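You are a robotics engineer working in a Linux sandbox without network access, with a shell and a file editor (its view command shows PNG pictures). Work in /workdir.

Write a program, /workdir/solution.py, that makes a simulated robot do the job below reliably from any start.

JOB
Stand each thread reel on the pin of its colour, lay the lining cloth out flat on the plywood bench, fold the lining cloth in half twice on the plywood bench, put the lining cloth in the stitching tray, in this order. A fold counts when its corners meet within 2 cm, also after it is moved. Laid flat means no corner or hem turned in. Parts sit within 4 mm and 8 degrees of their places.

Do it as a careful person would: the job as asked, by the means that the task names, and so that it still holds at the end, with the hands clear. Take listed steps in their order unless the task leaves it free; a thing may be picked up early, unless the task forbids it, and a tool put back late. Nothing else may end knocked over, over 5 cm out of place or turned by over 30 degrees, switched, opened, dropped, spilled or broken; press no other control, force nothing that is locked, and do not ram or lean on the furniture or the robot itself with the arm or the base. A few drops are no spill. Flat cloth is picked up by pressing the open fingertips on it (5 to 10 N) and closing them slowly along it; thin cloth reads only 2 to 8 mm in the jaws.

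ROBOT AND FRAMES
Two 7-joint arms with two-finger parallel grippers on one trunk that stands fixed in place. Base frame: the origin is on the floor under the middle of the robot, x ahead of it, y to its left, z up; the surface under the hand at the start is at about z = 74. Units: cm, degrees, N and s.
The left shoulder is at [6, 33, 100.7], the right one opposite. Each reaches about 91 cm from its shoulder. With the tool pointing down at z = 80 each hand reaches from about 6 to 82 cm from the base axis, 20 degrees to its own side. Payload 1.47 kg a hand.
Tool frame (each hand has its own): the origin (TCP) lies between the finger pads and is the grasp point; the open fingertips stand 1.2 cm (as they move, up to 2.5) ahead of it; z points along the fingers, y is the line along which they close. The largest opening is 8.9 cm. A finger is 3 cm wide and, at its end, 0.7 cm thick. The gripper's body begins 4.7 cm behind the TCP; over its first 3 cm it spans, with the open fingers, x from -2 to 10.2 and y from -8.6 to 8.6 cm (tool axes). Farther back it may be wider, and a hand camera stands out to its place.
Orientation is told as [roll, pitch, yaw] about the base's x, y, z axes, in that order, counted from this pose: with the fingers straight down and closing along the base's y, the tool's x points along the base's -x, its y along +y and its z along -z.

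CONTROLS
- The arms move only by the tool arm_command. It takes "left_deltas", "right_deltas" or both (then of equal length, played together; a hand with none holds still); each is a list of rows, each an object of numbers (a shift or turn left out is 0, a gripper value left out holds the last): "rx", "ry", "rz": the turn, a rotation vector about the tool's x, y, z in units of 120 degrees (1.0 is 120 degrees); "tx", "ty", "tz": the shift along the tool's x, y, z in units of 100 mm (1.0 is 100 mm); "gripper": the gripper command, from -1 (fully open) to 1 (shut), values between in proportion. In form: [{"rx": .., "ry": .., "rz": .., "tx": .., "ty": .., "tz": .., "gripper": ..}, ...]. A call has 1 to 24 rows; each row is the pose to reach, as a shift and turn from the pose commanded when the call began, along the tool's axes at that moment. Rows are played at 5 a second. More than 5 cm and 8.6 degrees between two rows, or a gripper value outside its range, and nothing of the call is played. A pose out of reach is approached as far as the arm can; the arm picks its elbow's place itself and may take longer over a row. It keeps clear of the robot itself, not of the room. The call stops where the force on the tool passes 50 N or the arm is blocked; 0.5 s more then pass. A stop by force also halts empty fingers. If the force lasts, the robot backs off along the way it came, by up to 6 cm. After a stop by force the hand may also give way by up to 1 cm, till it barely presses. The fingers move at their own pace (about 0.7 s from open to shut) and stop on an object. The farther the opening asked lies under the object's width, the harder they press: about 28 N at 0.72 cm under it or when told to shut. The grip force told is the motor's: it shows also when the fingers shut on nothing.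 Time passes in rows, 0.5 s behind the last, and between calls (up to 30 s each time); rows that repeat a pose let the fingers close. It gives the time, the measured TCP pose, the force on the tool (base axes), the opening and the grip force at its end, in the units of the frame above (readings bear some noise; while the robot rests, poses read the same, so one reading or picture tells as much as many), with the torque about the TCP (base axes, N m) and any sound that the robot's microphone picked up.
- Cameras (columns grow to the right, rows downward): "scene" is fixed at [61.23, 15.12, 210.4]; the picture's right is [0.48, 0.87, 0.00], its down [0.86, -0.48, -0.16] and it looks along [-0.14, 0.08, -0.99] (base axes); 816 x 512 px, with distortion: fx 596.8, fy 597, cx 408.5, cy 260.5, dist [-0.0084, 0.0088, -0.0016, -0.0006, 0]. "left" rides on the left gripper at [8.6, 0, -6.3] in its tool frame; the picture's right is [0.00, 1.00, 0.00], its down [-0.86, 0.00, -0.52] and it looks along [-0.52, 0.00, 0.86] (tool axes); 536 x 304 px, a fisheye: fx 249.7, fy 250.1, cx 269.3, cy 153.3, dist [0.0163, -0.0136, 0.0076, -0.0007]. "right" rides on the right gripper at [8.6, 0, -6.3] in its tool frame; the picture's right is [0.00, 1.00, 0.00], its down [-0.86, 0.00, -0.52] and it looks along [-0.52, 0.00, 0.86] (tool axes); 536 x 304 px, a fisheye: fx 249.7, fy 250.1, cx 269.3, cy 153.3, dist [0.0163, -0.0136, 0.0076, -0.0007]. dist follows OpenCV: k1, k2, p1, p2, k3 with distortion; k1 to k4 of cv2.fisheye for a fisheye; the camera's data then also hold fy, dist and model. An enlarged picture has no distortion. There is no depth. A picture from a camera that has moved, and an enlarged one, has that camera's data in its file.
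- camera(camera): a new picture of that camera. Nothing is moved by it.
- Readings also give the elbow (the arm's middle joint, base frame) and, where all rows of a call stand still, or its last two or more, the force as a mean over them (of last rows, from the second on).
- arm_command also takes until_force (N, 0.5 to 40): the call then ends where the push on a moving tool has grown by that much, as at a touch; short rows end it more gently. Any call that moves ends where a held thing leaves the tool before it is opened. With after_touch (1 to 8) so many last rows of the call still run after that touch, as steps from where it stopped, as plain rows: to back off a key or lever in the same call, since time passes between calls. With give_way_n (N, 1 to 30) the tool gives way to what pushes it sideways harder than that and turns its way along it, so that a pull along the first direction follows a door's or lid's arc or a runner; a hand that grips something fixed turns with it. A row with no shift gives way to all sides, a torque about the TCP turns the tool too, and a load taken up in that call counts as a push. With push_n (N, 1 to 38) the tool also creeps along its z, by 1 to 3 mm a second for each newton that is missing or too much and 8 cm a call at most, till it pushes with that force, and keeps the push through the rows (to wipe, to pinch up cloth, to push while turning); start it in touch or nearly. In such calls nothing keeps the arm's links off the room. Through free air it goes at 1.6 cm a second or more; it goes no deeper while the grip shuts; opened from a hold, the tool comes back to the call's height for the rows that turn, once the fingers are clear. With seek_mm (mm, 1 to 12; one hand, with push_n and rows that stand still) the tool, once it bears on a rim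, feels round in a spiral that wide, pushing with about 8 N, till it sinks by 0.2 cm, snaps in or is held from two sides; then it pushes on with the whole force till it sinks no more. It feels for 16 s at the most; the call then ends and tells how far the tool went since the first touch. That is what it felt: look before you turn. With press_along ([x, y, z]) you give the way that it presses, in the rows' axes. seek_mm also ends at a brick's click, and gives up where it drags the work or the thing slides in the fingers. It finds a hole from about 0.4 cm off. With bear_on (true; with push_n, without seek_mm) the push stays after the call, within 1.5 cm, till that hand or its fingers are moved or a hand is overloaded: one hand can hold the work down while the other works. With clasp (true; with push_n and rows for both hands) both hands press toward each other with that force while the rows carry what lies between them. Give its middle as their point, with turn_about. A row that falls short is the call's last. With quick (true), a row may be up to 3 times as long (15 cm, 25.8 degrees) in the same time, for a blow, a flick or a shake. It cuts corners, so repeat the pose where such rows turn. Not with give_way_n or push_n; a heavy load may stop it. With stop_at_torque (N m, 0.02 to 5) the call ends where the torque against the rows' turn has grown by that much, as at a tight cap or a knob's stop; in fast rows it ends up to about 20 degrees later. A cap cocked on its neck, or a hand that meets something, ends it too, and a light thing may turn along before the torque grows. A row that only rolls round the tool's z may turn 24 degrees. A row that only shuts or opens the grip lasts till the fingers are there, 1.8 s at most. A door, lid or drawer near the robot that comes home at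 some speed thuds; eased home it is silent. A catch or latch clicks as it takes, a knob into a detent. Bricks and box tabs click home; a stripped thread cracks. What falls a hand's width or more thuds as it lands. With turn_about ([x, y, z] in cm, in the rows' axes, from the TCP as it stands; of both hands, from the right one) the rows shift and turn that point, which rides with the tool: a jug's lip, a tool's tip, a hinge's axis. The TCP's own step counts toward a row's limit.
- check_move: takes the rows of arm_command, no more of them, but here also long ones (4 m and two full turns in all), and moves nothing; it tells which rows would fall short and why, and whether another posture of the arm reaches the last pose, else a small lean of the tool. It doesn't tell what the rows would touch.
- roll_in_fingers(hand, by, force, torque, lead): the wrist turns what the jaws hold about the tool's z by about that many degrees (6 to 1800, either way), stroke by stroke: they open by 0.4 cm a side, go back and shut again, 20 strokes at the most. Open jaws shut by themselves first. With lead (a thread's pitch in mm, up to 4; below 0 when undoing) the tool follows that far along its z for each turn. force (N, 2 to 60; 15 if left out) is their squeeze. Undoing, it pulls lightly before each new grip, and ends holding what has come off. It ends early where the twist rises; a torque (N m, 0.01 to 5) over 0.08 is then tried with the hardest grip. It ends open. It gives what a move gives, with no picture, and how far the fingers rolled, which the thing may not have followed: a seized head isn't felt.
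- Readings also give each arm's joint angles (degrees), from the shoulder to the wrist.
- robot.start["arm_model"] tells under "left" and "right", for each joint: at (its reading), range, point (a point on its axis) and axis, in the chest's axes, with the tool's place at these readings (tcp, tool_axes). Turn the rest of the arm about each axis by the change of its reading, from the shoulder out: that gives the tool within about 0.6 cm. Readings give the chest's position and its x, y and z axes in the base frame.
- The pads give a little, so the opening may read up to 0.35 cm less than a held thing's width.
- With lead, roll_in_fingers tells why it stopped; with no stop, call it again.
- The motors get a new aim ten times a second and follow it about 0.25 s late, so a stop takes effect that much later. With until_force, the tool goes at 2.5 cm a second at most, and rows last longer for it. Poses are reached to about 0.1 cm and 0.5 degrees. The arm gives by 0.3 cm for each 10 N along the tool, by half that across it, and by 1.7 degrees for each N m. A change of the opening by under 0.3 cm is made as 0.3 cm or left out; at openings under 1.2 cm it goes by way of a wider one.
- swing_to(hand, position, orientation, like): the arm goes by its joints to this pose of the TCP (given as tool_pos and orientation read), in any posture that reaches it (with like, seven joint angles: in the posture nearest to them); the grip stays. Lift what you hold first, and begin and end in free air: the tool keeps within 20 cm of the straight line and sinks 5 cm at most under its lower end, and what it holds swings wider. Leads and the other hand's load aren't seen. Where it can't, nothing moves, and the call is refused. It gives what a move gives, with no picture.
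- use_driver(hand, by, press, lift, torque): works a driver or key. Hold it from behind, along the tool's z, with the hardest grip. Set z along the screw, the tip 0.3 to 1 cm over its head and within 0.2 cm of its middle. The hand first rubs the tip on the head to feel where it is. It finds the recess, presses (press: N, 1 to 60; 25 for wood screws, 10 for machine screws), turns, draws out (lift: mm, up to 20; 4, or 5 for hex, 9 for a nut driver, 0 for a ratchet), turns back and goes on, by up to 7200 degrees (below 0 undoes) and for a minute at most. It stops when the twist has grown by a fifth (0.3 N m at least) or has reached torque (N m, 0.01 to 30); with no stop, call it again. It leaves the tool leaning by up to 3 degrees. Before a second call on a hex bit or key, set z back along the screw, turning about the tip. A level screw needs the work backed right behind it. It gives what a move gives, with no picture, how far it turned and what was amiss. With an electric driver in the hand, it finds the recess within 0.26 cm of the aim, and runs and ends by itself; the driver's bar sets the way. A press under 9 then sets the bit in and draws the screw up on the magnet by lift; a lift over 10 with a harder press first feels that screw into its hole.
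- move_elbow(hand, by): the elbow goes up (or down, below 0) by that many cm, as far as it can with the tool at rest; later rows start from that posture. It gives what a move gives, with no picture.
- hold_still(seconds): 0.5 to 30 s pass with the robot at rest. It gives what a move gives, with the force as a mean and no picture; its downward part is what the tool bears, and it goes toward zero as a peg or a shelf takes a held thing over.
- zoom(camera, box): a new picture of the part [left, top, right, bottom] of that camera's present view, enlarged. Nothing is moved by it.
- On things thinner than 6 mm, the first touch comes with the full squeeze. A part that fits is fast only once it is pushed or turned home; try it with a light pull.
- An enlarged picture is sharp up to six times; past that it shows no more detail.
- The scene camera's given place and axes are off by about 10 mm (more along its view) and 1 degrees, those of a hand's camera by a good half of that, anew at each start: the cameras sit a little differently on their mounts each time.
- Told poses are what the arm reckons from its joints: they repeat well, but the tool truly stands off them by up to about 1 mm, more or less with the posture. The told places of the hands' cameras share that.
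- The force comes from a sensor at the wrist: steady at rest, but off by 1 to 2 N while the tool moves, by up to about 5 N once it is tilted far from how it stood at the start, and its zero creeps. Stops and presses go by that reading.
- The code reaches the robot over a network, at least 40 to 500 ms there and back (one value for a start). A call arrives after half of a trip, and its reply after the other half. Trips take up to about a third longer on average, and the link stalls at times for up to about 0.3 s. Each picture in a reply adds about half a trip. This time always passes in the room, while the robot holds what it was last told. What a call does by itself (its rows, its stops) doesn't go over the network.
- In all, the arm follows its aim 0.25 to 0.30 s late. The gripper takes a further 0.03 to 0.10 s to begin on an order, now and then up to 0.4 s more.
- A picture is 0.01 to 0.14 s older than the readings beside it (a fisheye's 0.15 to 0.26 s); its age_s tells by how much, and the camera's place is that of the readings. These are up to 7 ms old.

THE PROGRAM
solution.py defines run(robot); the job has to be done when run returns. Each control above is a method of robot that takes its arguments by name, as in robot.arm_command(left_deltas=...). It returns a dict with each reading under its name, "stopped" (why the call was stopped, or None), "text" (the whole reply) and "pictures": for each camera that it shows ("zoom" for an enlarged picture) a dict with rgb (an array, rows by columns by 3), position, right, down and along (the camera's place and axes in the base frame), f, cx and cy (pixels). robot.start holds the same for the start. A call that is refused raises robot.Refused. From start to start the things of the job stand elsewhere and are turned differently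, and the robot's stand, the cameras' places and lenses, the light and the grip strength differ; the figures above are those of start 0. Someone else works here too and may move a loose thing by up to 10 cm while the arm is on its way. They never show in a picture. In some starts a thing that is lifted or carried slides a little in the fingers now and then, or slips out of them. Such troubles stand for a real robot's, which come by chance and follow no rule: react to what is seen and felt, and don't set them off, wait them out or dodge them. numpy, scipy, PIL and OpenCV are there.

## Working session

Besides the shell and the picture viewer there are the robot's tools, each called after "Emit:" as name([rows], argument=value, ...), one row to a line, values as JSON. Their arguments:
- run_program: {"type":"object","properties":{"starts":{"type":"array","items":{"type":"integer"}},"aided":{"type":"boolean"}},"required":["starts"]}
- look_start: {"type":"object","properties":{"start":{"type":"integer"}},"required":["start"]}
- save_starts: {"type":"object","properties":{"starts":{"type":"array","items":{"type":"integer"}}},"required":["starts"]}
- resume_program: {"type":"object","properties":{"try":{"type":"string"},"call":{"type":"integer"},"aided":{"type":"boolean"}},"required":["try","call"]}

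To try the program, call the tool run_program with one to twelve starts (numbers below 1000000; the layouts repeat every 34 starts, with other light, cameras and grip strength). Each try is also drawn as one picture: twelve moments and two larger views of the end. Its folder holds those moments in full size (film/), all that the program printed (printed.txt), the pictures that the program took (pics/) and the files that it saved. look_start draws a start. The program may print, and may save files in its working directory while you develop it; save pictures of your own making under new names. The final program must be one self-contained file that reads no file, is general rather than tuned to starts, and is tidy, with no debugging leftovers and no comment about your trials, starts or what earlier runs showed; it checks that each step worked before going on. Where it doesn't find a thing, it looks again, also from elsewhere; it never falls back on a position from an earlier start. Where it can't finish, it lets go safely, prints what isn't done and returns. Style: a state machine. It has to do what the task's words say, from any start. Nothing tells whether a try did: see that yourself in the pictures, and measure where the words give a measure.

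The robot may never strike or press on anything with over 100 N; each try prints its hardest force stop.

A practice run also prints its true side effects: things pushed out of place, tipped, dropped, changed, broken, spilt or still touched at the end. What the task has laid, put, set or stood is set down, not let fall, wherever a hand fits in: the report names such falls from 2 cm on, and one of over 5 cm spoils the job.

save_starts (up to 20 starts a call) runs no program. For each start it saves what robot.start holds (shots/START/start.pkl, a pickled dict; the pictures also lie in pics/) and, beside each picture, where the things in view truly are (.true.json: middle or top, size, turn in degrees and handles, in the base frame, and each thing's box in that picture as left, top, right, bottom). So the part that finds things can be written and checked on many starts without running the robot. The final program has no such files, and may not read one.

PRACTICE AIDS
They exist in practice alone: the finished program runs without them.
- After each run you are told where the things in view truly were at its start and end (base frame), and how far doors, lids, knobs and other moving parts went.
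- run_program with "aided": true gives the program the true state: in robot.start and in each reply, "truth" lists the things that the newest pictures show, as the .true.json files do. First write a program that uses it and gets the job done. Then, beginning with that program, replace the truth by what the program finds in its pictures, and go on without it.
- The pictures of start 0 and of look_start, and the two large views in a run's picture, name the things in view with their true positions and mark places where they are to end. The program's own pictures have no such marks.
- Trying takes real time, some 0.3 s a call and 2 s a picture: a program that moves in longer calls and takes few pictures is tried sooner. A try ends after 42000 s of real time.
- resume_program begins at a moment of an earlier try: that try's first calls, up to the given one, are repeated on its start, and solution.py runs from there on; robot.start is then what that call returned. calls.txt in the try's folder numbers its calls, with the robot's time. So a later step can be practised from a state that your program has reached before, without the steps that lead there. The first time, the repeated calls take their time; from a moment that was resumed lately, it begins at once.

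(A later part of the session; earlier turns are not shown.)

```bash
cd /workdir; cat src/a_head.py src/b_arm.py src/c_body.py
```

```text
import itertools
import math
from collections import Counter
from contextlib import suppress
from dataclasses import dataclass, replace
from functools import cached_property

import cv2
import numpy as np
from scipy import ndimage
from scipy.optimize import least_squares
from scipy.spatial.transform import Rotation

HANDS = ("left", "right")
SIDE = {"left": 1.0, "right": -1.0}
OTHER = {"left": "right", "right": "left"}
UP = np.array([0.0, 0.0, 1.0])
MAX_OPENING = 8.9

# Sizes of the things of the job, in cm.
BENCH_Z, BENCH_DEPTH, BENCH_WIDTH = 74.0, 79.0, 116.5
BOARD_HALF, BOARD_THICKNESS = (15.0, 4.0), 0.9
REEL_RADIUS, REEL_HEIGHT, BORE_RADIUS = 1.5, 5.6, 0.46
TRAY_HALF, TRAY_RIM_Z, TRAY_FLOOR_Z = (14.0, 19.0), 77.5, 74.5
TRAY_BAY, TRAY_BAY_HALF = (0.0, -3.5), (13.0, 14.5)
PIN_ROW, PIN_SPACING, PIN_TOP_Z = 14.7, 5.4, 79.5
DISC_RADIUS, DISC_Z = 2.2, 76.0
SEATED_TOP_Z = DISC_Z + REEL_HEIGHT
CLOTH_SIDES, CLOTH_THICKNESS = (37.1, 43.0), 0.2
COLOURS = ("pink", "black", "white", "blue", "yellow")


def unit(v):
    v = np.asarray(v, float)
    return v / np.maximum(np.linalg.norm(v, axis=-1, keepdims=True), 1e-9)


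def length(v):
    return np.linalg.norm(np.asarray(v, float), axis=-1)


def wrap(angle):
    return (angle + 180.0) % 360.0 - 180.0


def bearing(v):
    return math.degrees(math.atan2(v[1], v[0]))


def way(angle):
    return np.array([math.cos(math.radians(angle)), math.sin(math.radians(angle))])


def across(v):
    return np.array([-v[1], v[0]])


def at(xy, z):
    """Points of the plan, put at a height."""
    xy = np.asarray(xy, float)[..., :2]
    return np.concatenate([xy, np.broadcast_to(np.asarray(z, float)[..., None], xy.shape[:-1] + (1,))], -1)


def turning(vector):
    """The matrix of a rotation vector in degrees."""
    return cv2.Rodrigues(np.radians(np.asarray(vector, float)))[0]


def spokes(count):
    angles = np.arange(count) * 2 * np.pi / count
    return np.column_stack([np.cos(angles), np.sin(angles)])


# ---------------------------------------------------------------- arm model

# The stretched right arm, seen from its shoulder; the left one is its mirror image.
JOINT_POINTS = np.array([[0, 0, 0], [0, 0, 0], [0, 0, 29.3], [5.25, 0, 29.3],
                         [-2.5, 0, 63.55], [-2.5, 0, 63.55], [-10.1, 0, 73.25]])
TCP_POINT = np.array([-10.1, 0, 88.25])
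JOINT_LOW = np.array([-168, -62, -168, 22, -168, -88, -168])
JOINT_HIGH = np.array([168, 112, 168, 172, 168, 170, 168])
# Balls that cover the links: link, middle, radius.
ARM_BALLS = np.array([
    [1, 0, 6, 0, 7], [1, 0, 5, 9, 6], [1, 0, 0, 17, 6], [2, 2, 1, 24, 6], [2, 5.25, 2, 29.3, 6],
    [3, 5.25, -7, 29.3, 6], [3, 1, -7, 34, 5.5], [3, -2.5, -4, 38, 5.5], [3, -2.5, 0, 42, 5.5],
    [4, -2.5, 0, 48, 5], [4, -2.5, -3.5, 54, 4], [4, -2.5, -6, 59, 4], [4, -2.5, -5, 63.55, 5],
    [5, -2.5, 0, 63.55, 5], [5, -2.5, 5, 63.55, 5], [5, -10.1, 4, 63.55, 5], [5, -10.1, 0, 64.5, 5],
    [5, -10.1, 0, 70, 5]])
# Balls that cover the gripper and its camera, in the tool's frame.
HAND_BALLS = np.array([
    [0, 0, -13, 4.2], [0, 2.6, -9.5, 3], [0, -2.6, -9.5, 3], [0, 0, -6.7, 2.2],
    [5.5, 0, -12, 1.8], [8.8, 0, -10, 1.8], [9.0, 1.0, -7.0, 2.2], [9.0, -1.0, -7.0, 2.2], [-4, 0, -13, 3.2]])
# The same for a finger: x, out from its pad, back from its tip, radius.
FINGER_BALLS = np.array([
    [1.05, 0.35, 0.5, 0.55], [-1.05, 0.35, 0.5, 0.55], [0, 0.35, 0.5, 0.55],
    [0.9, 0.6, 1.9, 0.75], [-0.9, 0.6, 1.9, 0.75], [0.7, 0.9, 3.4, 1.0], [-0.7, 0.9, 3.4, 1.0],
    [0, 1.3, 4.9, 1.5], [0.9, 2.6, 6.2, 1.6], [-0.9, 2.6, 6.2, 1.6]])


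@dataclass(frozen=True)
class Pose:
    """A tool pose. heading: the bearing of the camera's side with the fingers down.
    lean: the way in which the fingers are then tipped, as long as the angle in degrees."""
    pos: np.ndarray
    heading: float
    lean: tuple = (0.0, 0.0)

    @cached_property
    def axes(self):
        c, s = way(self.heading)
        upright = np.array([[c, s, 0.0], [s, -c, 0.0], [0.0, 0.0, -1.0]])
        return turning([self.lean[1], -self.lean[0], 0.0]) @ upright

    @staticmethod
    def tilted(pos, heading, tilt=0.0):
        return Pose(np.asarray(pos, float), heading, tuple(tilt * way(heading)))

    @staticmethod
    def from_axes(pos, axes):
        lean = unit(axes[:2, 2]) * math.degrees(math.acos(np.clip(-axes[2, 2], -1, 1)))
        return Pose(np.asarray(pos, float), bearing(axes[:, 0] @ turning([lean[1], -lean[0], 0.0])), tuple(lean))

    def to(self, pos):
        return replace(self, pos=np.asarray(pos, float))

    def shifted(self, by):
        by = np.asarray(by, float)
        return self.to(self.pos + (by if len(by) == 3 else at(by, 0.0)))

    def raised(self, by):
        return self.shifted(by * UP)

    def at_height(self, z):
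        return self.to(at(self.pos, z))

    def touching(self, point, opening=0.0):
        """The same turn, with the fingertips over a point and their lowest corner at its height."""
        x, y, z = self.axes.T
        return self.to(point + (1.5 * abs(x[2]) + (opening / 2 + 0.7) * abs(y[2])) * UP - tip_ahead(opening) * z)

    def turned(self, angle, about):
        """Turned about an upright line through a point."""
        turn = turning(angle * UP)
        return Pose(about + turn @ (self.pos - about), self.heading + angle, tuple(turn[:2, :2] @ self.lean))

    def leaning(self, by):
        return replace(self, lean=tuple(np.add(self.lean, by)))

    @property
    def tips(self):
        return self.pos + tip_ahead(0.0) * self.axes[:, 2]

    def is_near(self, other):
        return length(self.pos - other.pos) < 1.0 and np.abs(self.axes - other.axes).max() < 0.2

    def blend(self, other, t):
        lean = np.array(self.lean) * (1 - t) + np.array(other.lean) * t
        return Pose(self.pos * (1 - t) + other.pos * t,
                    self.heading * (1 - t) + other.heading * t, tuple(lean))


def tip_ahead(opening):
    """How far the fingertips stand ahead of the TCP; they swing on links of 5.5 cm."""
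    return np.sqrt(5.5 ** 2 - (np.asarray(opening) / 2 - 0.9) ** 2) - 3.0


class Arm:
    """Kinematics of one arm, for many postures (rows of joint angles) at once."""

    def __init__(self, hand, chest):
        self.side = SIDE[hand]
        self.shoulder = np.asarray(chest) + [6.0, 33.0 * self.side, 0.0]

    def outward(self, pos):
        return bearing(np.asarray(pos)[:2] - self.shoulder[:2])

    def unwound(self, pose, roll=0.0):
        """The same pose, with its heading within half a turn of where a roll of the wrist points."""
        near = self.outward(pose.pos) + self.side * roll
        return replace(pose, heading=near + wrap(pose.heading - near))

    def links(self, joints):
        """Each link's turn and the place of its joint."""
        count = len(joints)
        turn = np.broadcast_to(np.eye(3), (count, 3, 3))
        place = np.broadcast_to(self.shoulder, (count, 3))
        turns, places = [], []
        for k in range(7):
            place = place + turn @ (JOINT_POINTS[k] - JOINT_POINTS[max(k - 1, 0)])
            angle = np.radians(joints[:, k]) * (1.0 if k % 2 else -self.side)
            a, b, fixed = (2, 0, 1) if k % 2 else (0, 1, 2)
            step = np.zeros((count, 3, 3))
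            step[:, fixed, fixed] = 1.0
            step[:, a, a] = step[:, b, b] = np.cos(angle)
            step[:, b, a] = np.sin(angle)
            step[:, a, b] = -step[:, b, a]
            turn = turn @ step
            turns.append(turn)
            places.append(place)
        return np.stack(turns, 1), np.stack(places, 1)

    @staticmethod
    def tool(turns, places):
        return places[:, 6] + turns[:, 6] @ (TCP_POINT - JOINT_POINTS[6]), turns[:, 6] * [-1.0, -1.0, 1.0]

    def step_toward(self, joints, pos, axes, swivel=None):
        """One least-motion step toward tool poses. With swivel (degrees, outward positive)
        the elbow is steered too. Returns the new joints and the miss before the step, in cm."""
        turns, places = self.links(joints)
        tcp, tool_axes = self.tool(turns, places)
        spin = np.where((np.arange(7) % 2 == 1)[:, None], turns[..., 1], -self.side * turns[..., 2])
        jacobian = np.concatenate([np.cross(spin, tcp[:, None] - places) / 50.0, spin], 2)
        twist = 0.5 * np.cross(tool_axes, axes, axis=1).sum(2)
        error = np.concatenate([(pos - tcp) / 50.0, twist], 1)
        miss = 50.0 * length(error)
        if swivel is not None:
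            tips = np.cross(spin, spin[:, 3:4])[..., 2:] * (np.arange(7) < 3)[:, None]
            wanted = -self.side * np.sin(np.radians(swivel))
            jacobian = np.concatenate([jacobian, 0.3 * tips], 2)
            error = np.column_stack([error, 0.3 * (wanted - spin[:, 3, 2])])
        damping = 1e-4 + 0.05 * np.square(error).sum(1)
        normal = jacobian.transpose(0, 2, 1) @ jacobian + damping[:, None, None] * np.eye(error.shape[1])
        return joints + np.degrees(jacobian @ np.linalg.solve(normal, error[..., None]))[..., 0], miss

    def wrist(self, pos, axes):
        """For tool poses: the way out from the shoulder, the tool's tilt that way, and how far out
        and up the wrist is."""
        back = pos - 24.7 * axes[..., 2] - self.shoulder
        out = unit(back[:, :2])
        tilt = np.arctan2((axes[:, :2, 2] * out).sum(1), -axes[:, 2, 2])
        return out, tilt, length(back[:, :2]) - 7.6 * np.cos(tilt), back[:, 2] - 7.6 * np.sin(tilt)

    def reaching(self, point, heading, lean=(0.0, 0.0)):
        """The pose with the shut fingertips at a point; it leans outward as far as the reach demands."""
        for more in range(0, 91, 6):
            pose = Pose(point, heading, lean).leaning(more * way(self.outward(point))).touching(point)
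            if np.hypot(*self.wrist(pose.pos[None], pose.axes[None])[2:])[0] < 62.0:
                break
        return pose

    def solve(self, poses, swivel=0.0):
        """Elbow-up postures for poses, and which of them are reached within the joints' ranges."""
        pos = np.array([p.pos for p in poses])
        axes = np.array([p.axes for p in poses])
        out, tilt, radius, height = self.wrist(pos, axes)
        span = np.clip(np.hypot(radius, height), 12.0, 63.5)
        upper, fore = 29.77, 35.12
        shoulder = np.degrees(np.arctan2(radius, height)
                              - np.arccos((upper ** 2 + span ** 2 - fore ** 2) / (2 * upper * span))) - 10.2
        elbow = 202.9 - np.degrees(np.arccos((upper ** 2 + fore ** 2 - span ** 2) / (2 * upper * fore)))
        facing = np.degrees(np.arctan2(out[:, 1], out[:, 0]))
        roll = wrap(np.array([p.heading for p in poses]) - facing)
        zero = np.zeros(len(poses))
        joints = np.column_stack([-self.side * facing, shoulder, zero, elbow, zero,
                                  180 - np.degrees(tilt) - shoulder - elbow, self.side * roll])
        for _ in range(14):
            joints, miss = self.step_toward(joints, pos, axes, swivel)
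        return joints, (miss < 0.1) & self.in_range(joints)

    def follow(self, joints, paths):
        """The postures by which the arm follows paths (equally long lists of poses) from first
        postures, and which of the paths it can keep to."""
        postures, kept = [joints], np.ones(len(joints), bool)
        for poses in zip(*paths):
            pos, axes = np.array([p.pos for p in poses]), np.array([p.axes for p in poses])
            for _ in range(5):
                joints, miss = self.step_toward(joints, pos, axes)
            postures.append(joints)
            kept &= (miss < 0.2) & self.in_range(joints)
        return np.stack(postures, 1), kept

    @staticmethod
    def in_range(joints):
        """Within the joints' ranges, and away from where shoulder or wrist lose a freedom."""
        sines, cosines = np.sin(np.radians(joints)) ** 2, np.cos(np.radians(joints)) ** 2
        return (((joints > JOINT_LOW) & (joints < JOINT_HIGH)).all(-1)
                & (sines[..., 1] + cosines[..., 2] > 0.25) & (sines[..., 5] + cosines[..., 4] > 0.15))

    def balls(self, joints, opening):
        """Middles and radii of the balls that cover arm, hand and fingers, in that order."""
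        turns, places = self.links(joints)
        link = ARM_BALLS[:, 0].astype(int)
        offsets = ARM_BALLS[:, 1:4] * [1.0, -self.side, 1.0] - JOINT_POINTS[link]
        middles = places[:, link] + (turns[:, link] @ offsets[..., None])[..., 0]
        hand, radii = hand_balls(*self.tool(turns, places), opening)
        return np.concatenate([middles, hand], 1), np.concatenate([ARM_BALLS[:, 4], radii])


def hand_balls(pos, axes, opening):
    x, out, back, radius = FINGER_BALLS.T
    fingers = [np.column_stack([x, s * (opening / 2 + out), tip_ahead(opening) - back, radius]) for s in (1, -1)]
    balls = np.vstack([HAND_BALLS, *fingers])
    return pos[:, None] + balls[:, :3] @ axes.transpose(0, 2, 1), balls[:, 3]


# ---------------------------------------------------------------- motion

SWIVELS = (0.0, -25.0, 25.0)


class Setback(Exception):
    """A step has not gone as planned; the state machine looks again and decides anew."""


class NoWay(Setback):
    """An arm can't get where it should; it has touched nothing."""


def block(centre, half=(0.0, 0.0), top=300.0, bottom=0.0, yaw=0.0, rounding=0.0):
    """An upright obstacle: a box in the plan, grown by rounding."""
    return [centre[0], centre[1], *half, *way(yaw), rounding, bottom, top]


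def gaps(points, blocks):
    """The distance of each point from the nearest block; below zero inside."""
    nearest = np.full(points.shape[:-1], np.inf)
    for x, y, half_x, half_y, c, s, rounding, bottom, top in blocks:
        dx, dy = points[..., 0] - x, points[..., 1] - y
        a, b = np.abs(c * dx + s * dy) - half_x, np.abs(c * dy - s * dx) - half_y
        side = np.hypot(np.maximum(a, 0), np.maximum(b, 0)) + np.minimum(np.maximum(a, b), 0) - rounding
        over = np.maximum(points[..., 2] - top, bottom - points[..., 2])
        gap = np.hypot(np.maximum(side, 0), np.maximum(over, 0)) + np.minimum(np.maximum(side, over), 0)
        nearest = np.minimum(nearest, gap)
    return nearest


def apart(balls, other_balls):
    """The room to spare between the balls of the two arms, for each pair of postures."""
    (middles, radii), (others, other_radii) = balls, other_balls
    squares = (np.square(middles).sum(2)[:, :, None] + np.square(others).sum(2)[:, None]
               - 2 * middles @ others.transpose(0, 2, 1))
    return (np.sqrt(np.maximum(squares, 0)) - radii[:, None] - other_radii).min((1, 2)) - 2.0


def between(keys, counts):
    """The poses along key poses, so many to each leg."""
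    return [a.blend(b, k / n) for a, b, n in zip(keys, keys[1:], counts) for k in range(1, n + 1)]


def steps_needed(a, b, shift, turn):
    turned = abs(b.heading - a.heading) + length(np.subtract(b.lean, a.lean))
    return max(1, math.ceil(max(length(b.pos - a.pos) / shift, turned / turn)))


def leg_counts(options):
    """How many poses each leg needs to be checked at, whichever of the options is taken."""
    return np.max([[steps_needed(a, b, 4.0, 12.0) for a, b in zip(keys, keys[1:])]
                   for _, keys, *_ in options], 0).astype(int)


@dataclass
class Route:
    """Key poses for a hand, the postures along them, and the least room to spare in cm."""
    hand: str
    keys: list
    postures: np.ndarray
    room: float
    cost: float
    note: object = None

    @property
    def price(self):
        return self.cost + 40 * max(0.0, 1.0 - self.room)


def total_price(routes):
    return sum(route.price for route in routes)


class Body:
    """The two arms: their readings, and moves that keep clear of the blocks around them."""

    MARGINS = np.repeat([2.0, 0.7, 0.1], [len(ARM_BALLS), len(HAND_BALLS), 2 * len(FINGER_BALLS)])

    def __init__(self, robot):
        self.robot = robot
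        self.readings = dict(robot.start)
        self.arm = {h: Arm(h, robot.start["chest position"]) for h in HANDS}

    def call(self, control, **arguments):
        reply = getattr(self.robot, control)(**arguments)
        self.readings.update(reply)
        return reply

    @staticmethod
    def check(reply):
        if reply["stopped"]:
            raise Setback(reply["stopped"])

    def opening(self, hand):
        return self.readings[hand + "_width"]

    def force(self, hand):
        return np.array(self.readings[hand + "_ft_force"])

    def joints(self, hand):
        return np.array(self.readings[hand + "_joint angles"], float)

    def pose(self, hand):
        """The measured pose; its heading is unwound as the wrist joint is."""
        turn = Rotation.from_euler("xyz", self.readings[hand + "_orientation"], degrees=True)
        pose = Pose.from_axes(self.readings[hand + "_tool_pos"], turn.as_matrix() * [-1.0, 1.0, -1.0])
        return self.arm[hand].unwound(pose, self.joints(hand)[6])

    # Planning.

    def room(self, hand, postures, opening, blocks, other=None):
        """For each posture, the room to spare among blocks and beside the other arm's postures."""
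        middles, radii = self.arm[hand].balls(postures.reshape(-1, 7), opening)
        spare = gaps(middles, blocks) - radii - self.MARGINS
        solid = len(ARM_BALLS) + len(HAND_BALLS)
        above = middles[:, :solid, 2] - BENCH_Z - (radii + self.MARGINS)[:solid]
        room = np.minimum(spare.min(1), above.min(1))
        if other is not None:
            room = np.minimum(room, apart((middles, radii), self.arm[OTHER[hand]].balls(other.reshape(-1, 7), opening)))
        return room.reshape(postures.shape[:-1])

    def routes(self, hand, options, opening, blocks, other=None, counts=None, onward=False):
        """The routes for those options that a hand can follow, from any posture or onward from its
        present one. An option is a cost, a list of key poses and perhaps a note."""
        arm = self.arm[hand]
        if onward:
            swivels, first = np.zeros(len(options)), np.tile(self.joints(hand), (len(options), 1))
        else:
            swivels = np.repeat(SWIVELS, len(options))
            first, reached = arm.solve([option[1][0] for option in options] * len(SWIVELS), swivels)
            options = list(itertools.compress(options * len(SWIVELS), reached))
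            swivels, first = swivels[reached], first[reached]
        if not options:
            return []
        counts = leg_counts(options) if counts is None else counts
        postures, kept = arm.follow(first, [between(option[1], counts) for option in options])
        if not kept.any():
            return []
        rooms = self.room(hand, postures[kept], opening, blocks, other).min(1)
        return [Route(hand, options[k][1], postures[k], room, options[k][0] + abs(swivels[k]) / 10, *options[k][2:])
                for k, room in zip(np.flatnonzero(kept), rooms)]

    def clear_route(self, hand, options, opening, blocks, **how):
        """The cheapest route with room to spare, or None."""
        options = sorted(options, key=lambda option: option[0])
        for first in range(0, len(options), 40):
            routes = [r for r in self.routes(hand, options[first:first + 40], opening, blocks, **how) if r.room > 0]
            if routes:
                return min(routes, key=lambda route: route.price)
        return None

    def best_route(self, hand, options, opening, blocks):
        """The same beside the other arm as it stands; there has to be one."""
        route = self.clear_route(hand, options, opening, blocks, other=self.joints(OTHER[hand]))
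        if route is None:
            raise NoWay(f"no clear route for the {hand} hand")
        return route

    def routes_together(self, options, opening, blocks, **how):
        """The cheapest routes that hands can follow in step, given options for each; none if there are none."""
        counts = leg_counts(itertools.chain(*options.values()))
        choices = []
        for hand in sorted(options, reverse=True):
            choices.append([route for route in self.routes(hand, options[hand], opening, blocks, counts=counts, **how)
                            if route.room > 0])
            if not choices[-1]:
                return []
        balls = {id(route): self.arm[route.hand].balls(route.postures, opening) for route in itertools.chain(*choices)}
        for routes in sorted(itertools.product(*choices), key=total_price)[:400]:
            first = routes[0]
            if all(apart(balls[id(first)], balls[id(route)]).min() > 0 for route in routes[1:]):
                return list(routes)
        return []

    def swing_room(self, hand, starts, ends, blocks):
        """The room to spare along swings between postures."""
        shares = np.linspace(0.0, 1.0, 17)[:, None]
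        postures = starts[:, None] * (1 - shares) + ends[:, None] * shares
        return self.room(hand, postures, self.opening(hand), blocks, self.joints(OTHER[hand]))

    # Moving.

    def swing(self, hand, posture, splits=3):
        """Goes to a posture by the joints, in parts if the tool would stray far from a straight line."""
        arm = self.arm[hand]
        postures = np.linspace(self.joints(hand), posture, 9)
        pos, axes = arm.tool(*arm.links(postures))
        strays = length(pos - np.linspace(pos[0], pos[-1], 9)).max() > 19 or pos[:, 2].min() < pos[::8, 2].min() - 4
        if not (strays and splits):
            orientation = Rotation.from_matrix(axes[-1] * [-1.0, 1.0, -1.0]).as_euler("xyz", degrees=True)
            try:
                return self.check(self.call("swing_to", hand=hand, position=pos[-1].tolist(),
                                            orientation=orientation.tolist(), like=posture.tolist()))
            except self.robot.Refused as refusal:
                if not splits:
                    raise NoWay(str(refusal)) from refusal
        self.swing(hand, postures[4], splits - 1)
        return self.swing(hand, posture, splits - 1)

    def travel(self, route, blocks):
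        """Swings a hand to the beginning of a route, by way of another posture if need be."""
        hand, arm = route.hand, self.arm[route.hand]
        start, end = self.joints(hand)[None], route.postures[:1]
        direct = self.swing_room(hand, start, end, blocks)[0]
        needed = min(direct[0] - 0.5, direct[-1] - 0.5, 0.0)
        if direct.min() < needed:
            here, there = self.pose(hand), route.keys[0]
            poses = [here.blend(there, t).shifted([ahead, aside, up]) for aside in (0.0, -12.0)
                     for ahead in (0.0, 10.0, -12.0) for up in (4.0, 10.0, -5.0, 18.0) for t in (0.5, 0.0, 1.0)]
            stops, reached = arm.solve(poses * len(SWIVELS), np.repeat(SWIVELS, len(poses)))
            followed, kept = arm.follow(start.repeat(len(poses), 0), [between([here, pose], [8]) for pose in poses])
            stops, reached = np.vstack([stops, followed[:, -1]]), np.concatenate([reached, kept])
            room = np.minimum(self.swing_room(hand, start, stops, blocks), self.swing_room(hand, stops, end, blocks))
            room = np.where(reached, np.minimum(room.min(1), needed), -np.inf)
            if max(room.max(), direct.min()) < needed - 1.0:
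                raise NoWay(f"no clear way for the {hand} arm")
            if room.max() > direct.min():
                self.swing(hand, stops[room.argmax()])
        self.swing(hand, end[0])

    def withdraw(self, hand, height, blocks):
        """Takes a hand up to a height, by the way that leaves most room."""
        here = self.pose(hand)
        ends = [here.at_height(max(height, here.pos[2])).shifted(by) for by in [(0.0, 0.0), *5.0 * spokes(8)]]
        starts = np.tile(self.joints(hand), (len(ends), 1))
        postures, kept = self.arm[hand].follow(starts, [between([here, end], [6]) for end in ends])
        room = self.room(hand, postures, self.opening(hand), blocks, self.joints(OTHER[hand]))
        self.attempt({hand: ends[np.argmax(np.minimum(room, 0.0).mean(1) + kept)]}, speed=12.0)

    def play(self, tracks, aims=None, **options):
        """Plays lists of (pose, opening), a list for each hand, and returns the last reply. Hands
        that press on something go on from the aims that they were last given."""
        count = len(next(iter(tracks.values())))
        aims = aims or {h: self.pose(h) for h in tracks}
        for first in range(0, count, 24):
            rows = {h + "_deltas": self.rows(t[first - 1][0] if first else aims[h], t[first:first + 24])
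                    for h, t in tracks.items()}
            reply = self.call("arm_command", **rows, **options)
            if reply["stopped"]:
                break
        return reply

    @staticmethod
    def rows(now, track):
        back = now.axes.T
        rows = []
        for pose, opening in track:
            shift = back @ (pose.pos - now.pos) / 10.0
            turn = Rotation.from_matrix(back @ pose.axes).as_rotvec(degrees=True) / 120.0
            row = dict(zip(("tx", "ty", "tz", "rx", "ry", "rz"), map(float, (*shift, *turn))))
            if opening is not None:
                row["gripper"] = float(np.clip(1.0 - 2.0 * opening / MAX_OPENING, -1.0, 1.0))
            rows.append(row)
        return rows

    def attempt(self, *legs, speed=22.0, **options):
        """Goes through legs and returns the last reply. A leg maps hands to poses and may hold
        "speed" (cm/s), "open" (hands to openings) and "wait" (seconds at its end)."""
        hands = [h for h in HANDS if any(h in leg or h in leg.get("open", {}) for leg in legs)]
        last = {h: self.pose(h) for h in hands}
        tracks = {h: [] for h in hands}
        for leg in legs:
            goal = {h: leg.get(h, last[h]) for h in hands}
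            count = max(steps_needed(last[h], goal[h], leg.get("speed", speed) / 5.0, 7.5) for h in hands)
            for h in hands:
                poses = between([last[h], goal[h]], [count]) + [goal[h]] * round(5 * leg.get("wait", 0))
                tracks[h] += [(pose, leg.get("open", {}).get(h)) for pose in poses]
            last = goal
        return self.play(tracks, **options)

    def move(self, *legs, **options):
        """The same for a move that must not be stopped."""
        self.check(self.attempt(*legs, **options))
```

```bash
cd /workdir; cat src/e_outline.py src/f_world.py
```

```text
# ---------------------------------------------------------------- seeing the cloth

def cloth_share(seen):
    """From 0 beside the red cloth to 1 on it; a half on its edge."""
    return np.nan_to_num(np.clip(seen[..., 1] / 0.84, 0, 1) * (seen[..., 2] < 0.17 + 0.25 * seen[..., 1]))


def largest_patch(mask):
    labels, count = ndimage.label(ndimage.binary_opening(mask, iterations=2))
    if not count:
        return labels > 0
    patch = labels == 1 + np.bincount(labels.ravel())[1:].argmax()
    return ndimage.binary_fill_holes(ndimage.binary_dilation(patch, iterations=3, mask=mask))


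def fit_line(points):
    """A point of the line through points, its way from first to last, and how far they stray from it."""
    middle = points.mean(0)
    _, spread, axes = np.linalg.svd(points - middle, full_matrices=False)
    return middle, axes[0] * np.sign(axes[0] @ (points[-1] - points[0]) + 1e-9), spread[1] / math.sqrt(len(points))


def crossing(a, a_way, b, b_way):
    return a + a_way * ((b - a) @ across(b_way)) / (a_way @ across(b_way) + 1e-9)


@dataclass
class Tip:
    """A point of the cloth's outline that juts out. ways: along the outline, ahead and back.
    corner: where these would meet. quality: from 0 to 1, how much it looks like a free corner of the cloth."""
    index: int
    point: np.ndarray
    ways: tuple
    corner: np.ndarray
    quality: float


class Outline:
    """The cloth as a view shows it in the plan. rim: points around it, anticlockwise, STEP apart."""

    STEP = 0.25

    def __init__(self, view, low, high, z=BENCH_Z + CLOTH_THICKNESS):
        self.grid = Grid(low, high, 0.125)
        seen = cv2.GaussianBlur(np.nan_to_num(view.tones_at(self.grid.points(z))), (0, 0), 0.8)
        self.mask = largest_patch(cloth_share(seen) > 0.5)
        self.area = self.mask.sum() * self.grid.cell ** 2
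        if self.area < 60.0:
            raise Setback("the lining cloth is not to be seen")
        contours, _ = cv2.findContours(self.mask.astype(np.uint8), cv2.RETR_EXTERNAL, cv2.CHAIN_APPROX_NONE)
        rim = ndimage.gaussian_filter1d(self.grid.place(max(contours, key=len)[:, 0, ::-1]), 1.0, axis=0, mode="wrap")
        run = np.concatenate([[0.0], np.cumsum(length(np.diff(rim, axis=0)))])
        self.rim = np.column_stack([np.interp(np.arange(0.0, run[-1], self.STEP), run, line) for line in rim.T])
        self.depth = ndimage.distance_transform_edt(self.mask) * self.grid.cell
        lightness = seen[..., 0]
        self.creases = np.abs(cv2.GaussianBlur(lightness, (0, 0), 1.0) - cv2.GaussianBlur(lightness, (0, 0), 3.0))

    def stretch(self, index, start, end):
        """The rim's points between two distances along it from a point."""
        steps = np.linspace(start, end, round(abs(end - start) / self.STEP) + 1) / self.STEP
        return self.rim[(index + np.round(steps).astype(int)) % len(self.rim)]

    @cached_property
    def tips(self):
        ahead, back = unit(np.roll(self.rim, -8, 0) - self.rim), unit(self.rim - np.roll(self.rim, 8, 0))
        turn = np.degrees(np.arctan2((across(back.T).T * ahead).sum(1), (back * ahead).sum(1)))
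        return [self.tip(k) for k in np.flatnonzero((turn > 30) & (turn == ndimage.maximum_filter1d(turn, 21, mode="wrap")))]

    def tip(self, index):
        (a, ahead, a_stray), (b, back, b_stray) = (fit_line(self.stretch(index, 0.75 * s, 5.0 * s)) for s in (1, -1))
        point = self.rim[index]
        angle = (bearing(back) - bearing(ahead)) % 360
        corner = crossing(a, ahead, b, back)
        blunt = length(corner - point)
        inside = point + Grid((0.0, 0.0), (6.0, 6.0), 0.25).points(0.0)[..., :2] @ np.array([ahead, back])
        inside = inside[self.grid.read(self.depth, inside) > 0.9]
        creased = np.mean(self.grid.read(self.creases, inside) > 0.02) if len(inside) else 1.0
        quality = (np.interp(angle, (15, 50, 78, 100, 125, 160), (0.5, 0.8, 1.0, 1.0, 0.3, 0.1))
                   * np.interp(blunt, (0.4, 1.2), (1.0, 0.5))
                   * np.interp(a_stray + b_stray, (0.08, 0.3), (1.0, 0.6))
                   * np.interp(creased, (0.02, 0.3), (1.0, 0.6)))
        return Tip(index, point, (ahead, back), corner if blunt < 1.5 else point, float(quality))

    def worth(self, a, b):
        """How likely it is that the cloth falls open when it hangs from two tips: most of all if
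        a whole edge runs from the one to the other."""
        apart = length(a.point - b.point)
        run = self.STEP * min((a.index - b.index) % len(self.rim), (b.index - a.index) % len(self.rim))
        whole = max(np.interp(run - side, (-9.0, -1.0, 1.0, 5.0), (0.0, 1.0, 1.0, 0.0)) * weight
                    for side, weight in zip(CLOTH_SIDES, (1.0, 0.85)))
        straight = np.interp(apart / run, (0.82, 0.95, 0.99), (0.0, 0.8, 1.0))
        return (a.quality + b.quality + min(a.quality, b.quality)) * (0.4 + whole * straight) * min(apart / 32.0, 1.0)

    @cached_property
    def corners(self):
        """Those of the four-sided figure that fits the rim, anticlockwise."""
        corners = cv2.boxPoints(cv2.minAreaRect(self.rim.astype(np.float32))).astype(float)
        for tolerance in (3.0, 1.0):
            sides = []
            for a, b in zip(corners, np.roll(corners, -1, 0)):
                along, off = Frame(a, bearing(b - a)).local(self.rim).T
                near = (np.abs(off) < tolerance) & (along > tolerance) & (along < length(b - a) - tolerance)
                sides.append(fit_line(self.rim[near])[:2] if near.sum() > 20 else (a, unit(b - a)))
            corners = np.array([crossing(*sides[k - 1], *sides[k]) for k in range(4)])
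        return corners

    def whole_corners(self):
        """Where the corners of a nearly flat cloth would be if none of it were turned in, each
        with the ways of its edges. What is missing is put on the more creased side."""
        box = cv2.boxPoints(cv2.minAreaRect(self.rim.astype(np.float32))).astype(float)
        frame = Frame(box.mean(0), bearing(box[1] - box[0]))
        half = np.abs(frame.local(box[0]))
        cells = np.argwhere((self.creases > 0.02) & (self.depth > 0.9))
        creases = frame.local(self.grid.place(cells))
        ends = np.array([[(creases[:, k] * sign > half[k] - 7.0).sum() + 20.0 for k in (0, 1)] for sign in (-1, 1)]) ** 2
        sizes = min((np.array(CLOTH_SIDES)[::k] for k in (1, -1)),
                    key=lambda sizes: 10 * np.maximum(2 * half - sizes - 1.5, 0).sum() + np.abs(sizes - 2 * half) @ (1 - ends.sum(0) / ends.sum()))
        missing = np.maximum(sizes - 2 * half, 0.0) * ends / ends.sum(0)
        (a, b), (c, d) = -half - missing[0], half + missing[1]
        whole = frame.place([(a, b), (c, b), (c, d), (a, d)])
        if np.abs(np.sort(self.sides) - np.repeat(CLOTH_SIDES, 2)).max() < 0.8:
            whole = self.corners
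        return [(whole[k], unit(whole[k - 3] - whole[k]), unit(whole[k - 1] - whole[k]), length(whole[k - 3] - whole[k]))
                for k in range(4)]

    def shortfall(self, point):
        """The way from a point to the cloth; none if it is on it."""
        inside = cv2.pointPolygonTest(self.rim.astype(np.float32), tuple(map(float, point)), False) > 0
        return (self.rim[length(self.rim - point).argmin()] - point) * (not inside)

    @property
    def sides(self):
        return length(np.roll(self.corners, -1, 0) - self.corners)

    @property
    def unevenness(self):
        """How far the rim and its four-sided figure are apart at the most."""
        figure = self.corners.astype(np.float32)
        return max(max(abs(cv2.pointPolygonTest(figure, tuple(point), True)) for point in self.rim[::2]),
                   length(self.rim[:, None] - self.corners).min(0).max())


# ---------------------------------------------------------------- the workplace

HAND_CAMERA, HAND_CAMERA_AIM = np.array([8.6, 0.0, -6.3]), unit([-0.42, 0.0, 0.91])
TRAVEL_Z = 91.0


class Workplace:
    """What is known of the bench and the things on it, and the ways to look at them."""

    def __init__(self, body):
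        self.body = body
        pictures = body.robot.start["pictures"]
        self.cameras = {name: Camera(name, pictures[name]) for name in ("scene", *HANDS)}
        self.first_views = [self.view(name, pictures[name]) for name in self.cameras]
        self.corner = find_bench(self.first_views)
        self.doubt = 2.0
        self.tray = self.board = None
        self.standing, self.seated, self.heap = {}, set(), []
        self.parkings = {}

    @property
    def bounds(self):
        return self.corner, self.corner + [BENCH_DEPTH, BENCH_WIDTH]

    def pin(self, colour):
        return self.tray.place(PINS[COLOURS.index(colour)])

    def seat(self, colour):
        """Where the top of a reel is on its pin."""
        return at(self.pin(colour), SEATED_TOP_Z)

    def reel_tops(self, but=None):
        tops = {**self.standing, **{colour: self.seat(colour) for colour in self.seated}}
        return [top for colour, top in tops.items() if colour != but]

    def ground(self, xy):
        """The height of what a reel stands on at a place."""
        if (np.abs(self.tray.local(xy)) < TRAY_HALF).all():
            return DISC_Z if self.tray.local(xy)[1] > PIN_ROW - 3.4 else TRAY_FLOOR_Z
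        on_board = self.board and (np.abs(self.board.local(xy)) < BOARD_HALF).all()
        return BENCH_Z + BOARD_THICKNESS if on_board else BENCH_Z

    def furniture(self):
        """The walls along the bench's left and far edges, the shelf on struts over its far right
        corner, the robot's own stand and all that is behind it."""
        (_, right), (far, left) = self.bounds
        return [block((50.0, left + 50.3), (200.0, 50.0), rounding=self.doubt),
                block((far + 50.0, 0.0), (50.0, 200.0), rounding=self.doubt),
                block((far, right), (28.5, 35.0), 130.0, 113.5, rounding=self.doubt),
                *[block((far, right + aside), (out, 1.0), 130.0, low, rounding=self.doubt)
                  for aside in (3.2, 31.7) for out, low in ((8.0, 103.0), (15.0, 107.0), (22.0, 110.5))],
                block((4.0, 0.0), (11.5, 48.0), BENCH_Z + 1.0),
                block((-5.0, 0.0), rounding=3.0),
                block((-67.0, 0.0), (50.0, 200.0))]

    def blocks(self, but=None):
        """All that the hands must keep off, but for one reel."""
        blocks = self.furniture() + self.heap
        blocks += [block(top, top=top[2], rounding=REEL_RADIUS) for top in self.reel_tops(but)]
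        blocks += [block(pin, top=PIN_TOP_Z, rounding=0.3) for pin in self.tray.place(PINS)] + self.board_blocks()
        x, y = np.subtract(TRAY_HALF, 0.5)
        for middle, half in (((x, 0), (0, y)), ((-x, 0), (0, y)), ((0, -y), (x, 0)), ((0, y), (x, 0))):
            blocks.append(block(self.tray.place(middle), half, TRAY_RIM_Z, yaw=self.tray.yaw, rounding=0.5))
        return blocks + [block(self.pin("white"), (x, 3.4), DISC_Z, yaw=self.tray.yaw)]

    def board_blocks(self):
        board = self.board
        return [block(board.centre, BOARD_HALF, BENCH_Z + BOARD_THICKNESS, yaw=board.yaw)] if board else []

    def in_tray(self, points):
        return (np.abs(self.tray.local(points) - TRAY_BAY) < np.add(TRAY_BAY_HALF, 0.5)).all()

    def overall(self, height=86.0):
        """The furniture, and a layer over the whole bench that covers whatever may be on it."""
        return self.furniture() + [block(np.mean(self.bounds, 0), (BENCH_DEPTH / 2, BENCH_WIDTH / 2), height)]

    def go(self, route):
        self.body.travel(route, self.overall())

    def view(self, name, picture):
        body = self.body
        arms = [body.arm[h].balls(body.joints(h)[None], body.opening(h)) for h in HANDS]
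        return View(self.cameras[name], picture, [ball for middles, radii in arms for ball in zip(middles[0], radii)])

    def look(self, name):
        return self.view(name, self.body.call("camera", camera=name)["pictures"][name])

    def look_closer(self, points):
        """An enlarged picture of the scene that covers some points."""
        whole = self.first_views[0]
        pixels = whole.pixels(points, anywhere=True).reshape(-1, 2)
        low = np.clip(pixels.min(0), 0, whole.size - 60)
        box = [int(v) for v in (*low, *np.clip(pixels.max(0), low + 60, whole.size))]
        return self.view("scene", self.body.call("zoom", camera="scene", box=box)["pictures"]["zoom"])

    def nearer_hand(self, point):
        return min(HANDS, key=lambda hand: length(point[:2] - self.body.arm[hand].shoulder[:2]))

    def look_at(self, hand, target, turn=0.0, tilt=25.0, distance=28.0):
        """Points a hand's camera at a target, as nearly from the asked side as the arm can."""
        outward = self.body.arm[hand].outward(target)
        options = []
        for t, lean, far in itertools.product(range(-100, 101, 20), (0, 12, 25, 40, 55), (0, 5, 12)):
            pose = Pose.tilted(target, outward + t, lean)
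            pose = pose.shifted(-pose.axes @ (HAND_CAMERA + (distance + far) * HAND_CAMERA_AIM))
            behind = max(0.0, self.corner[0] - pose.pos[0])
            options.append((abs(t - turn) + abs(lean - tilt) + 4 * far + 10 * behind, [pose]))
        self.go(self.body.best_route(hand, options, MAX_OPENING, self.overall()))
        return self.look(hand)

    def parking(self, hand):
        """A place on a hand's own side, out of the other's way and the scene camera's view."""
        if (hand, self.doubt) not in self.parkings:
            arm, options = self.body.arm[hand], []
            for facing, reach, z in itertools.product(range(-20, 61, 10), (25, 30, 36), (95, 101)):
                pos = at(arm.shoulder[:2] + reach * way(SIDE[hand] * facing), z)
                options.append((2 * abs(reach - 30) - z / 3 - facing, [Pose.tilted(pos, SIDE[hand] * (facing - 15))]))
            lane = Grid(self.corner + [2.0, 20.0], self.corner + [50.0, 97.0], 1.5).points(BENCH_Z)

            def price(route):
                middles, radii = arm.balls(route.postures, PINCH_OPENING)
                view = View(self.cameras["scene"], self.first_views[0].picture, zip(middles[0], radii))
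                return route.price + 3 * view.hidden(lane).sum()

            routes = self.body.routes(hand, options, MAX_OPENING, self.overall())
            self.parkings[hand, self.doubt] = min(routes, key=lambda route: (route.room < 0, price(route)))
        return self.parkings[hand, self.doubt]

    def park(self, hand):
        route = self.parking(hand)
        if length(self.body.pose(hand).pos - route.keys[0].pos) > 1.0:
            self.go(route)

    def loose_tops(self, view, reach=200.0):
        """The reel tops over the bench in a view but for those at the pins, which a pin on a pale disc may feign."""
        low, high = np.clip(view.position[:2] + [[-reach], [reach]], *self.bounds)
        pins = self.tray.place(PINS)
        return [(top, colour) for top, colour in find_reel_tops(view, low - 1.0, high + 1.0)
                if length(pins - view.slid(top, DISC_Z)[:2]).min() > DISC_RADIUS
                and length(pins - view.slid(top, SEATED_TOP_Z)[:2]).min() > REEL_RADIUS]

    def calibrate(self, views):
        """Adjusts the cameras and the places of tray and reels till all their lines of sight meet."""
        tops = [(view, top, colour) for view in views for top, colour in self.loose_tops(view)]
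        named = [(top, colour) for view, top, colour in tops if colour and length(top - view.position) < 70.0]
        reels = {colour: np.median([top for top, c in named if c == colour], 0) for _, colour in named}
        sightings = []
        for view in views:
            tray = find_tray(view, self.tray.centre - 30.0, self.tray.centre + 30.0)
            seen = {COLOURS.index(colour): disc for colour, disc in (find_discs(view, tray) if tray else {}).items()}
            for k, guess in enumerate(reels.values(), len(PINS)):
                near = min((top for v, top, _ in tops if v is view), key=lambda t: length(t - guess), default=guess + 9)
                if length(near - guess) < (4.5 if view.camera.name == "scene" else 3.0):
                    seen[k] = near
            if seen:
                sightings.append((view, list(seen), view.pixels(list(seen.values()), anywhere=True)))
        doubts = np.concatenate([camera.doubt for camera in self.cameras.values()])

        def misses(unknowns, heights, height_doubt, tolerance):
            errors, tray, places = np.split(unknowns, [len(doubts), len(doubts) + 3])
            for camera, error in zip(self.cameras.values(), errors.reshape(3, -1)):
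                camera.error = error
            self.tray, self.standing = Frame(tray[:2], tray[2]), dict(zip(reels, places.reshape(-1, 3)))
            marks = np.vstack([at(self.tray.place(PINS), DISC_Z), places.reshape(-1, 3)])
            off = np.vstack([view.pixels(marks[seen], anywhere=True) - pixels for view, seen, pixels in sightings]) / 0.5
            off /= np.sqrt(1 + length(off) / tolerance + (length(off) / (3 * tolerance)) ** 2)[:, None]
            return np.concatenate([errors / doubts, (places[2::3] - heights) / height_doubt, off.ravel()])

        unknowns = np.concatenate([0 * doubts, self.tray.centre, [self.tray.yaw], *reels.values()])
        for height_doubt, tolerance in ((0.5, 20.0), (0.03, 3.0)):
            heights = np.array([self.ground(self.standing.get(c, reels[c])) + REEL_HEIGHT for c in reels])
            unknowns = least_squares(misses, unknowns, args=(heights, height_doubt, tolerance), max_nfev=10).x
            misses(unknowns, heights, height_doubt, tolerance)
            self.board = find_board([v for v in views if v.camera.name != "right"], *self.bounds, self.tray)
        self.corner, self.doubt = find_bench(self.first_views + views[-1:]), 0.0

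    def fit_tray(self, middles):
        """Moves the tray so that its pins are under the middles of their colours."""
        if middles:
            own = np.array([PINS[COLOURS.index(colour)] for colour in middles])
            seen = np.array(list(middles.values()))[:, :2]
            yaw = bearing((own[:, 0] - own[:, 0].mean()) @ seen) if len(middles) > 2 else self.tray.yaw
            self.tray = Frame(seen.mean(0) - Frame(np.zeros(2), yaw).place(own.mean(0)), yaw)

    def note_tray(self, view):
        """Brings the tray's place up to date. Returns the free discs and the seated tops that show."""
        def marks(tray):
            tops = find_seated(view, tray)
            discs = {c: middle for c, middle in find_discs(view, tray).items() if c not in self.seated | set(tops)}
            return len(discs) + len(tops), tray, discs, tops

        found = marks(self.tray)
        if found[0] < 3:
            middle = self.pin("white")
            rough = find_tray(view, middle - 28.0, middle + 28.0, self.seated, self.tray.yaw + np.arange(-60, 61, 2))
            found = max(found, marks(rough or self.tray), key=lambda option: option[0])
        _, self.tray, discs, tops = found
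        self.fit_tray({**discs, **tops})
        return discs, tops

    def note_reels(self, view):
        """Brings the places of the standing reels in a hand's view up to date. Returns their colours."""
        seen = set()
        for top, colour in self.loose_tops(view, 26.0):
            z = self.ground(top) + REEL_HEIGHT
            if gaps(at(top, BENCH_Z), self.heap) > 2.0 or top[2] < z + 0.7:
                top = view.slid(top, z)
            lost = set(COLOURS) - self.seated - set(self.standing)
            known = [c for c, old in self.standing.items() if length((top - old)[:2]) < 2.4]
            if known and colour not in lost:
                colour = known[0]
            elif len(lost) == 1 and not colour:
                colour, = lost
            if colour and colour not in self.seated | seen:
                self.standing = {c: old for c, old in self.standing.items() if c not in known} | {colour: top}
                seen.add(colour)
        return seen

    def note_heap(self, view):
        """Covers the cloth with blocks that grow higher toward its middle."""
        grid = Grid(*self.bounds, 0.5)
        inside = ndimage.distance_transform_edt(largest_patch(cloth_share(view.tones_at(grid.points(76.0))) > 0.5))
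        cells = np.argwhere(inside[::7, ::7] > 1) * 7
        self.heap = [block(grid.place(cell), top=min(83.0, 77.5 + 0.6 * inside[tuple(cell)]), rounding=2.0)
                     for cell in cells]

    def cloth_outline(self):
        for hand in HANDS:
            self.park(hand)
        grid = Grid(self.bounds[0] - 4.0, self.bounds[1], 0.5)
        points = grid.points(BENCH_Z)
        scene = self.look("scene")
        self.note_tray(scene)
        points = points[largest_patch(cloth_share(scene.tones_at(points)) > 0.5)]
        if not len(points):
            raise Setback("the lining cloth is not to be seen")
        view = self.look_closer(points[::5, None] + at(4.0 * spokes(8), 0.0))
        return Outline(view, points.min(0) - 4.0, points.max(0) + 4.0, self.ground(points.mean(0)) + CLOTH_THICKNESS)
```

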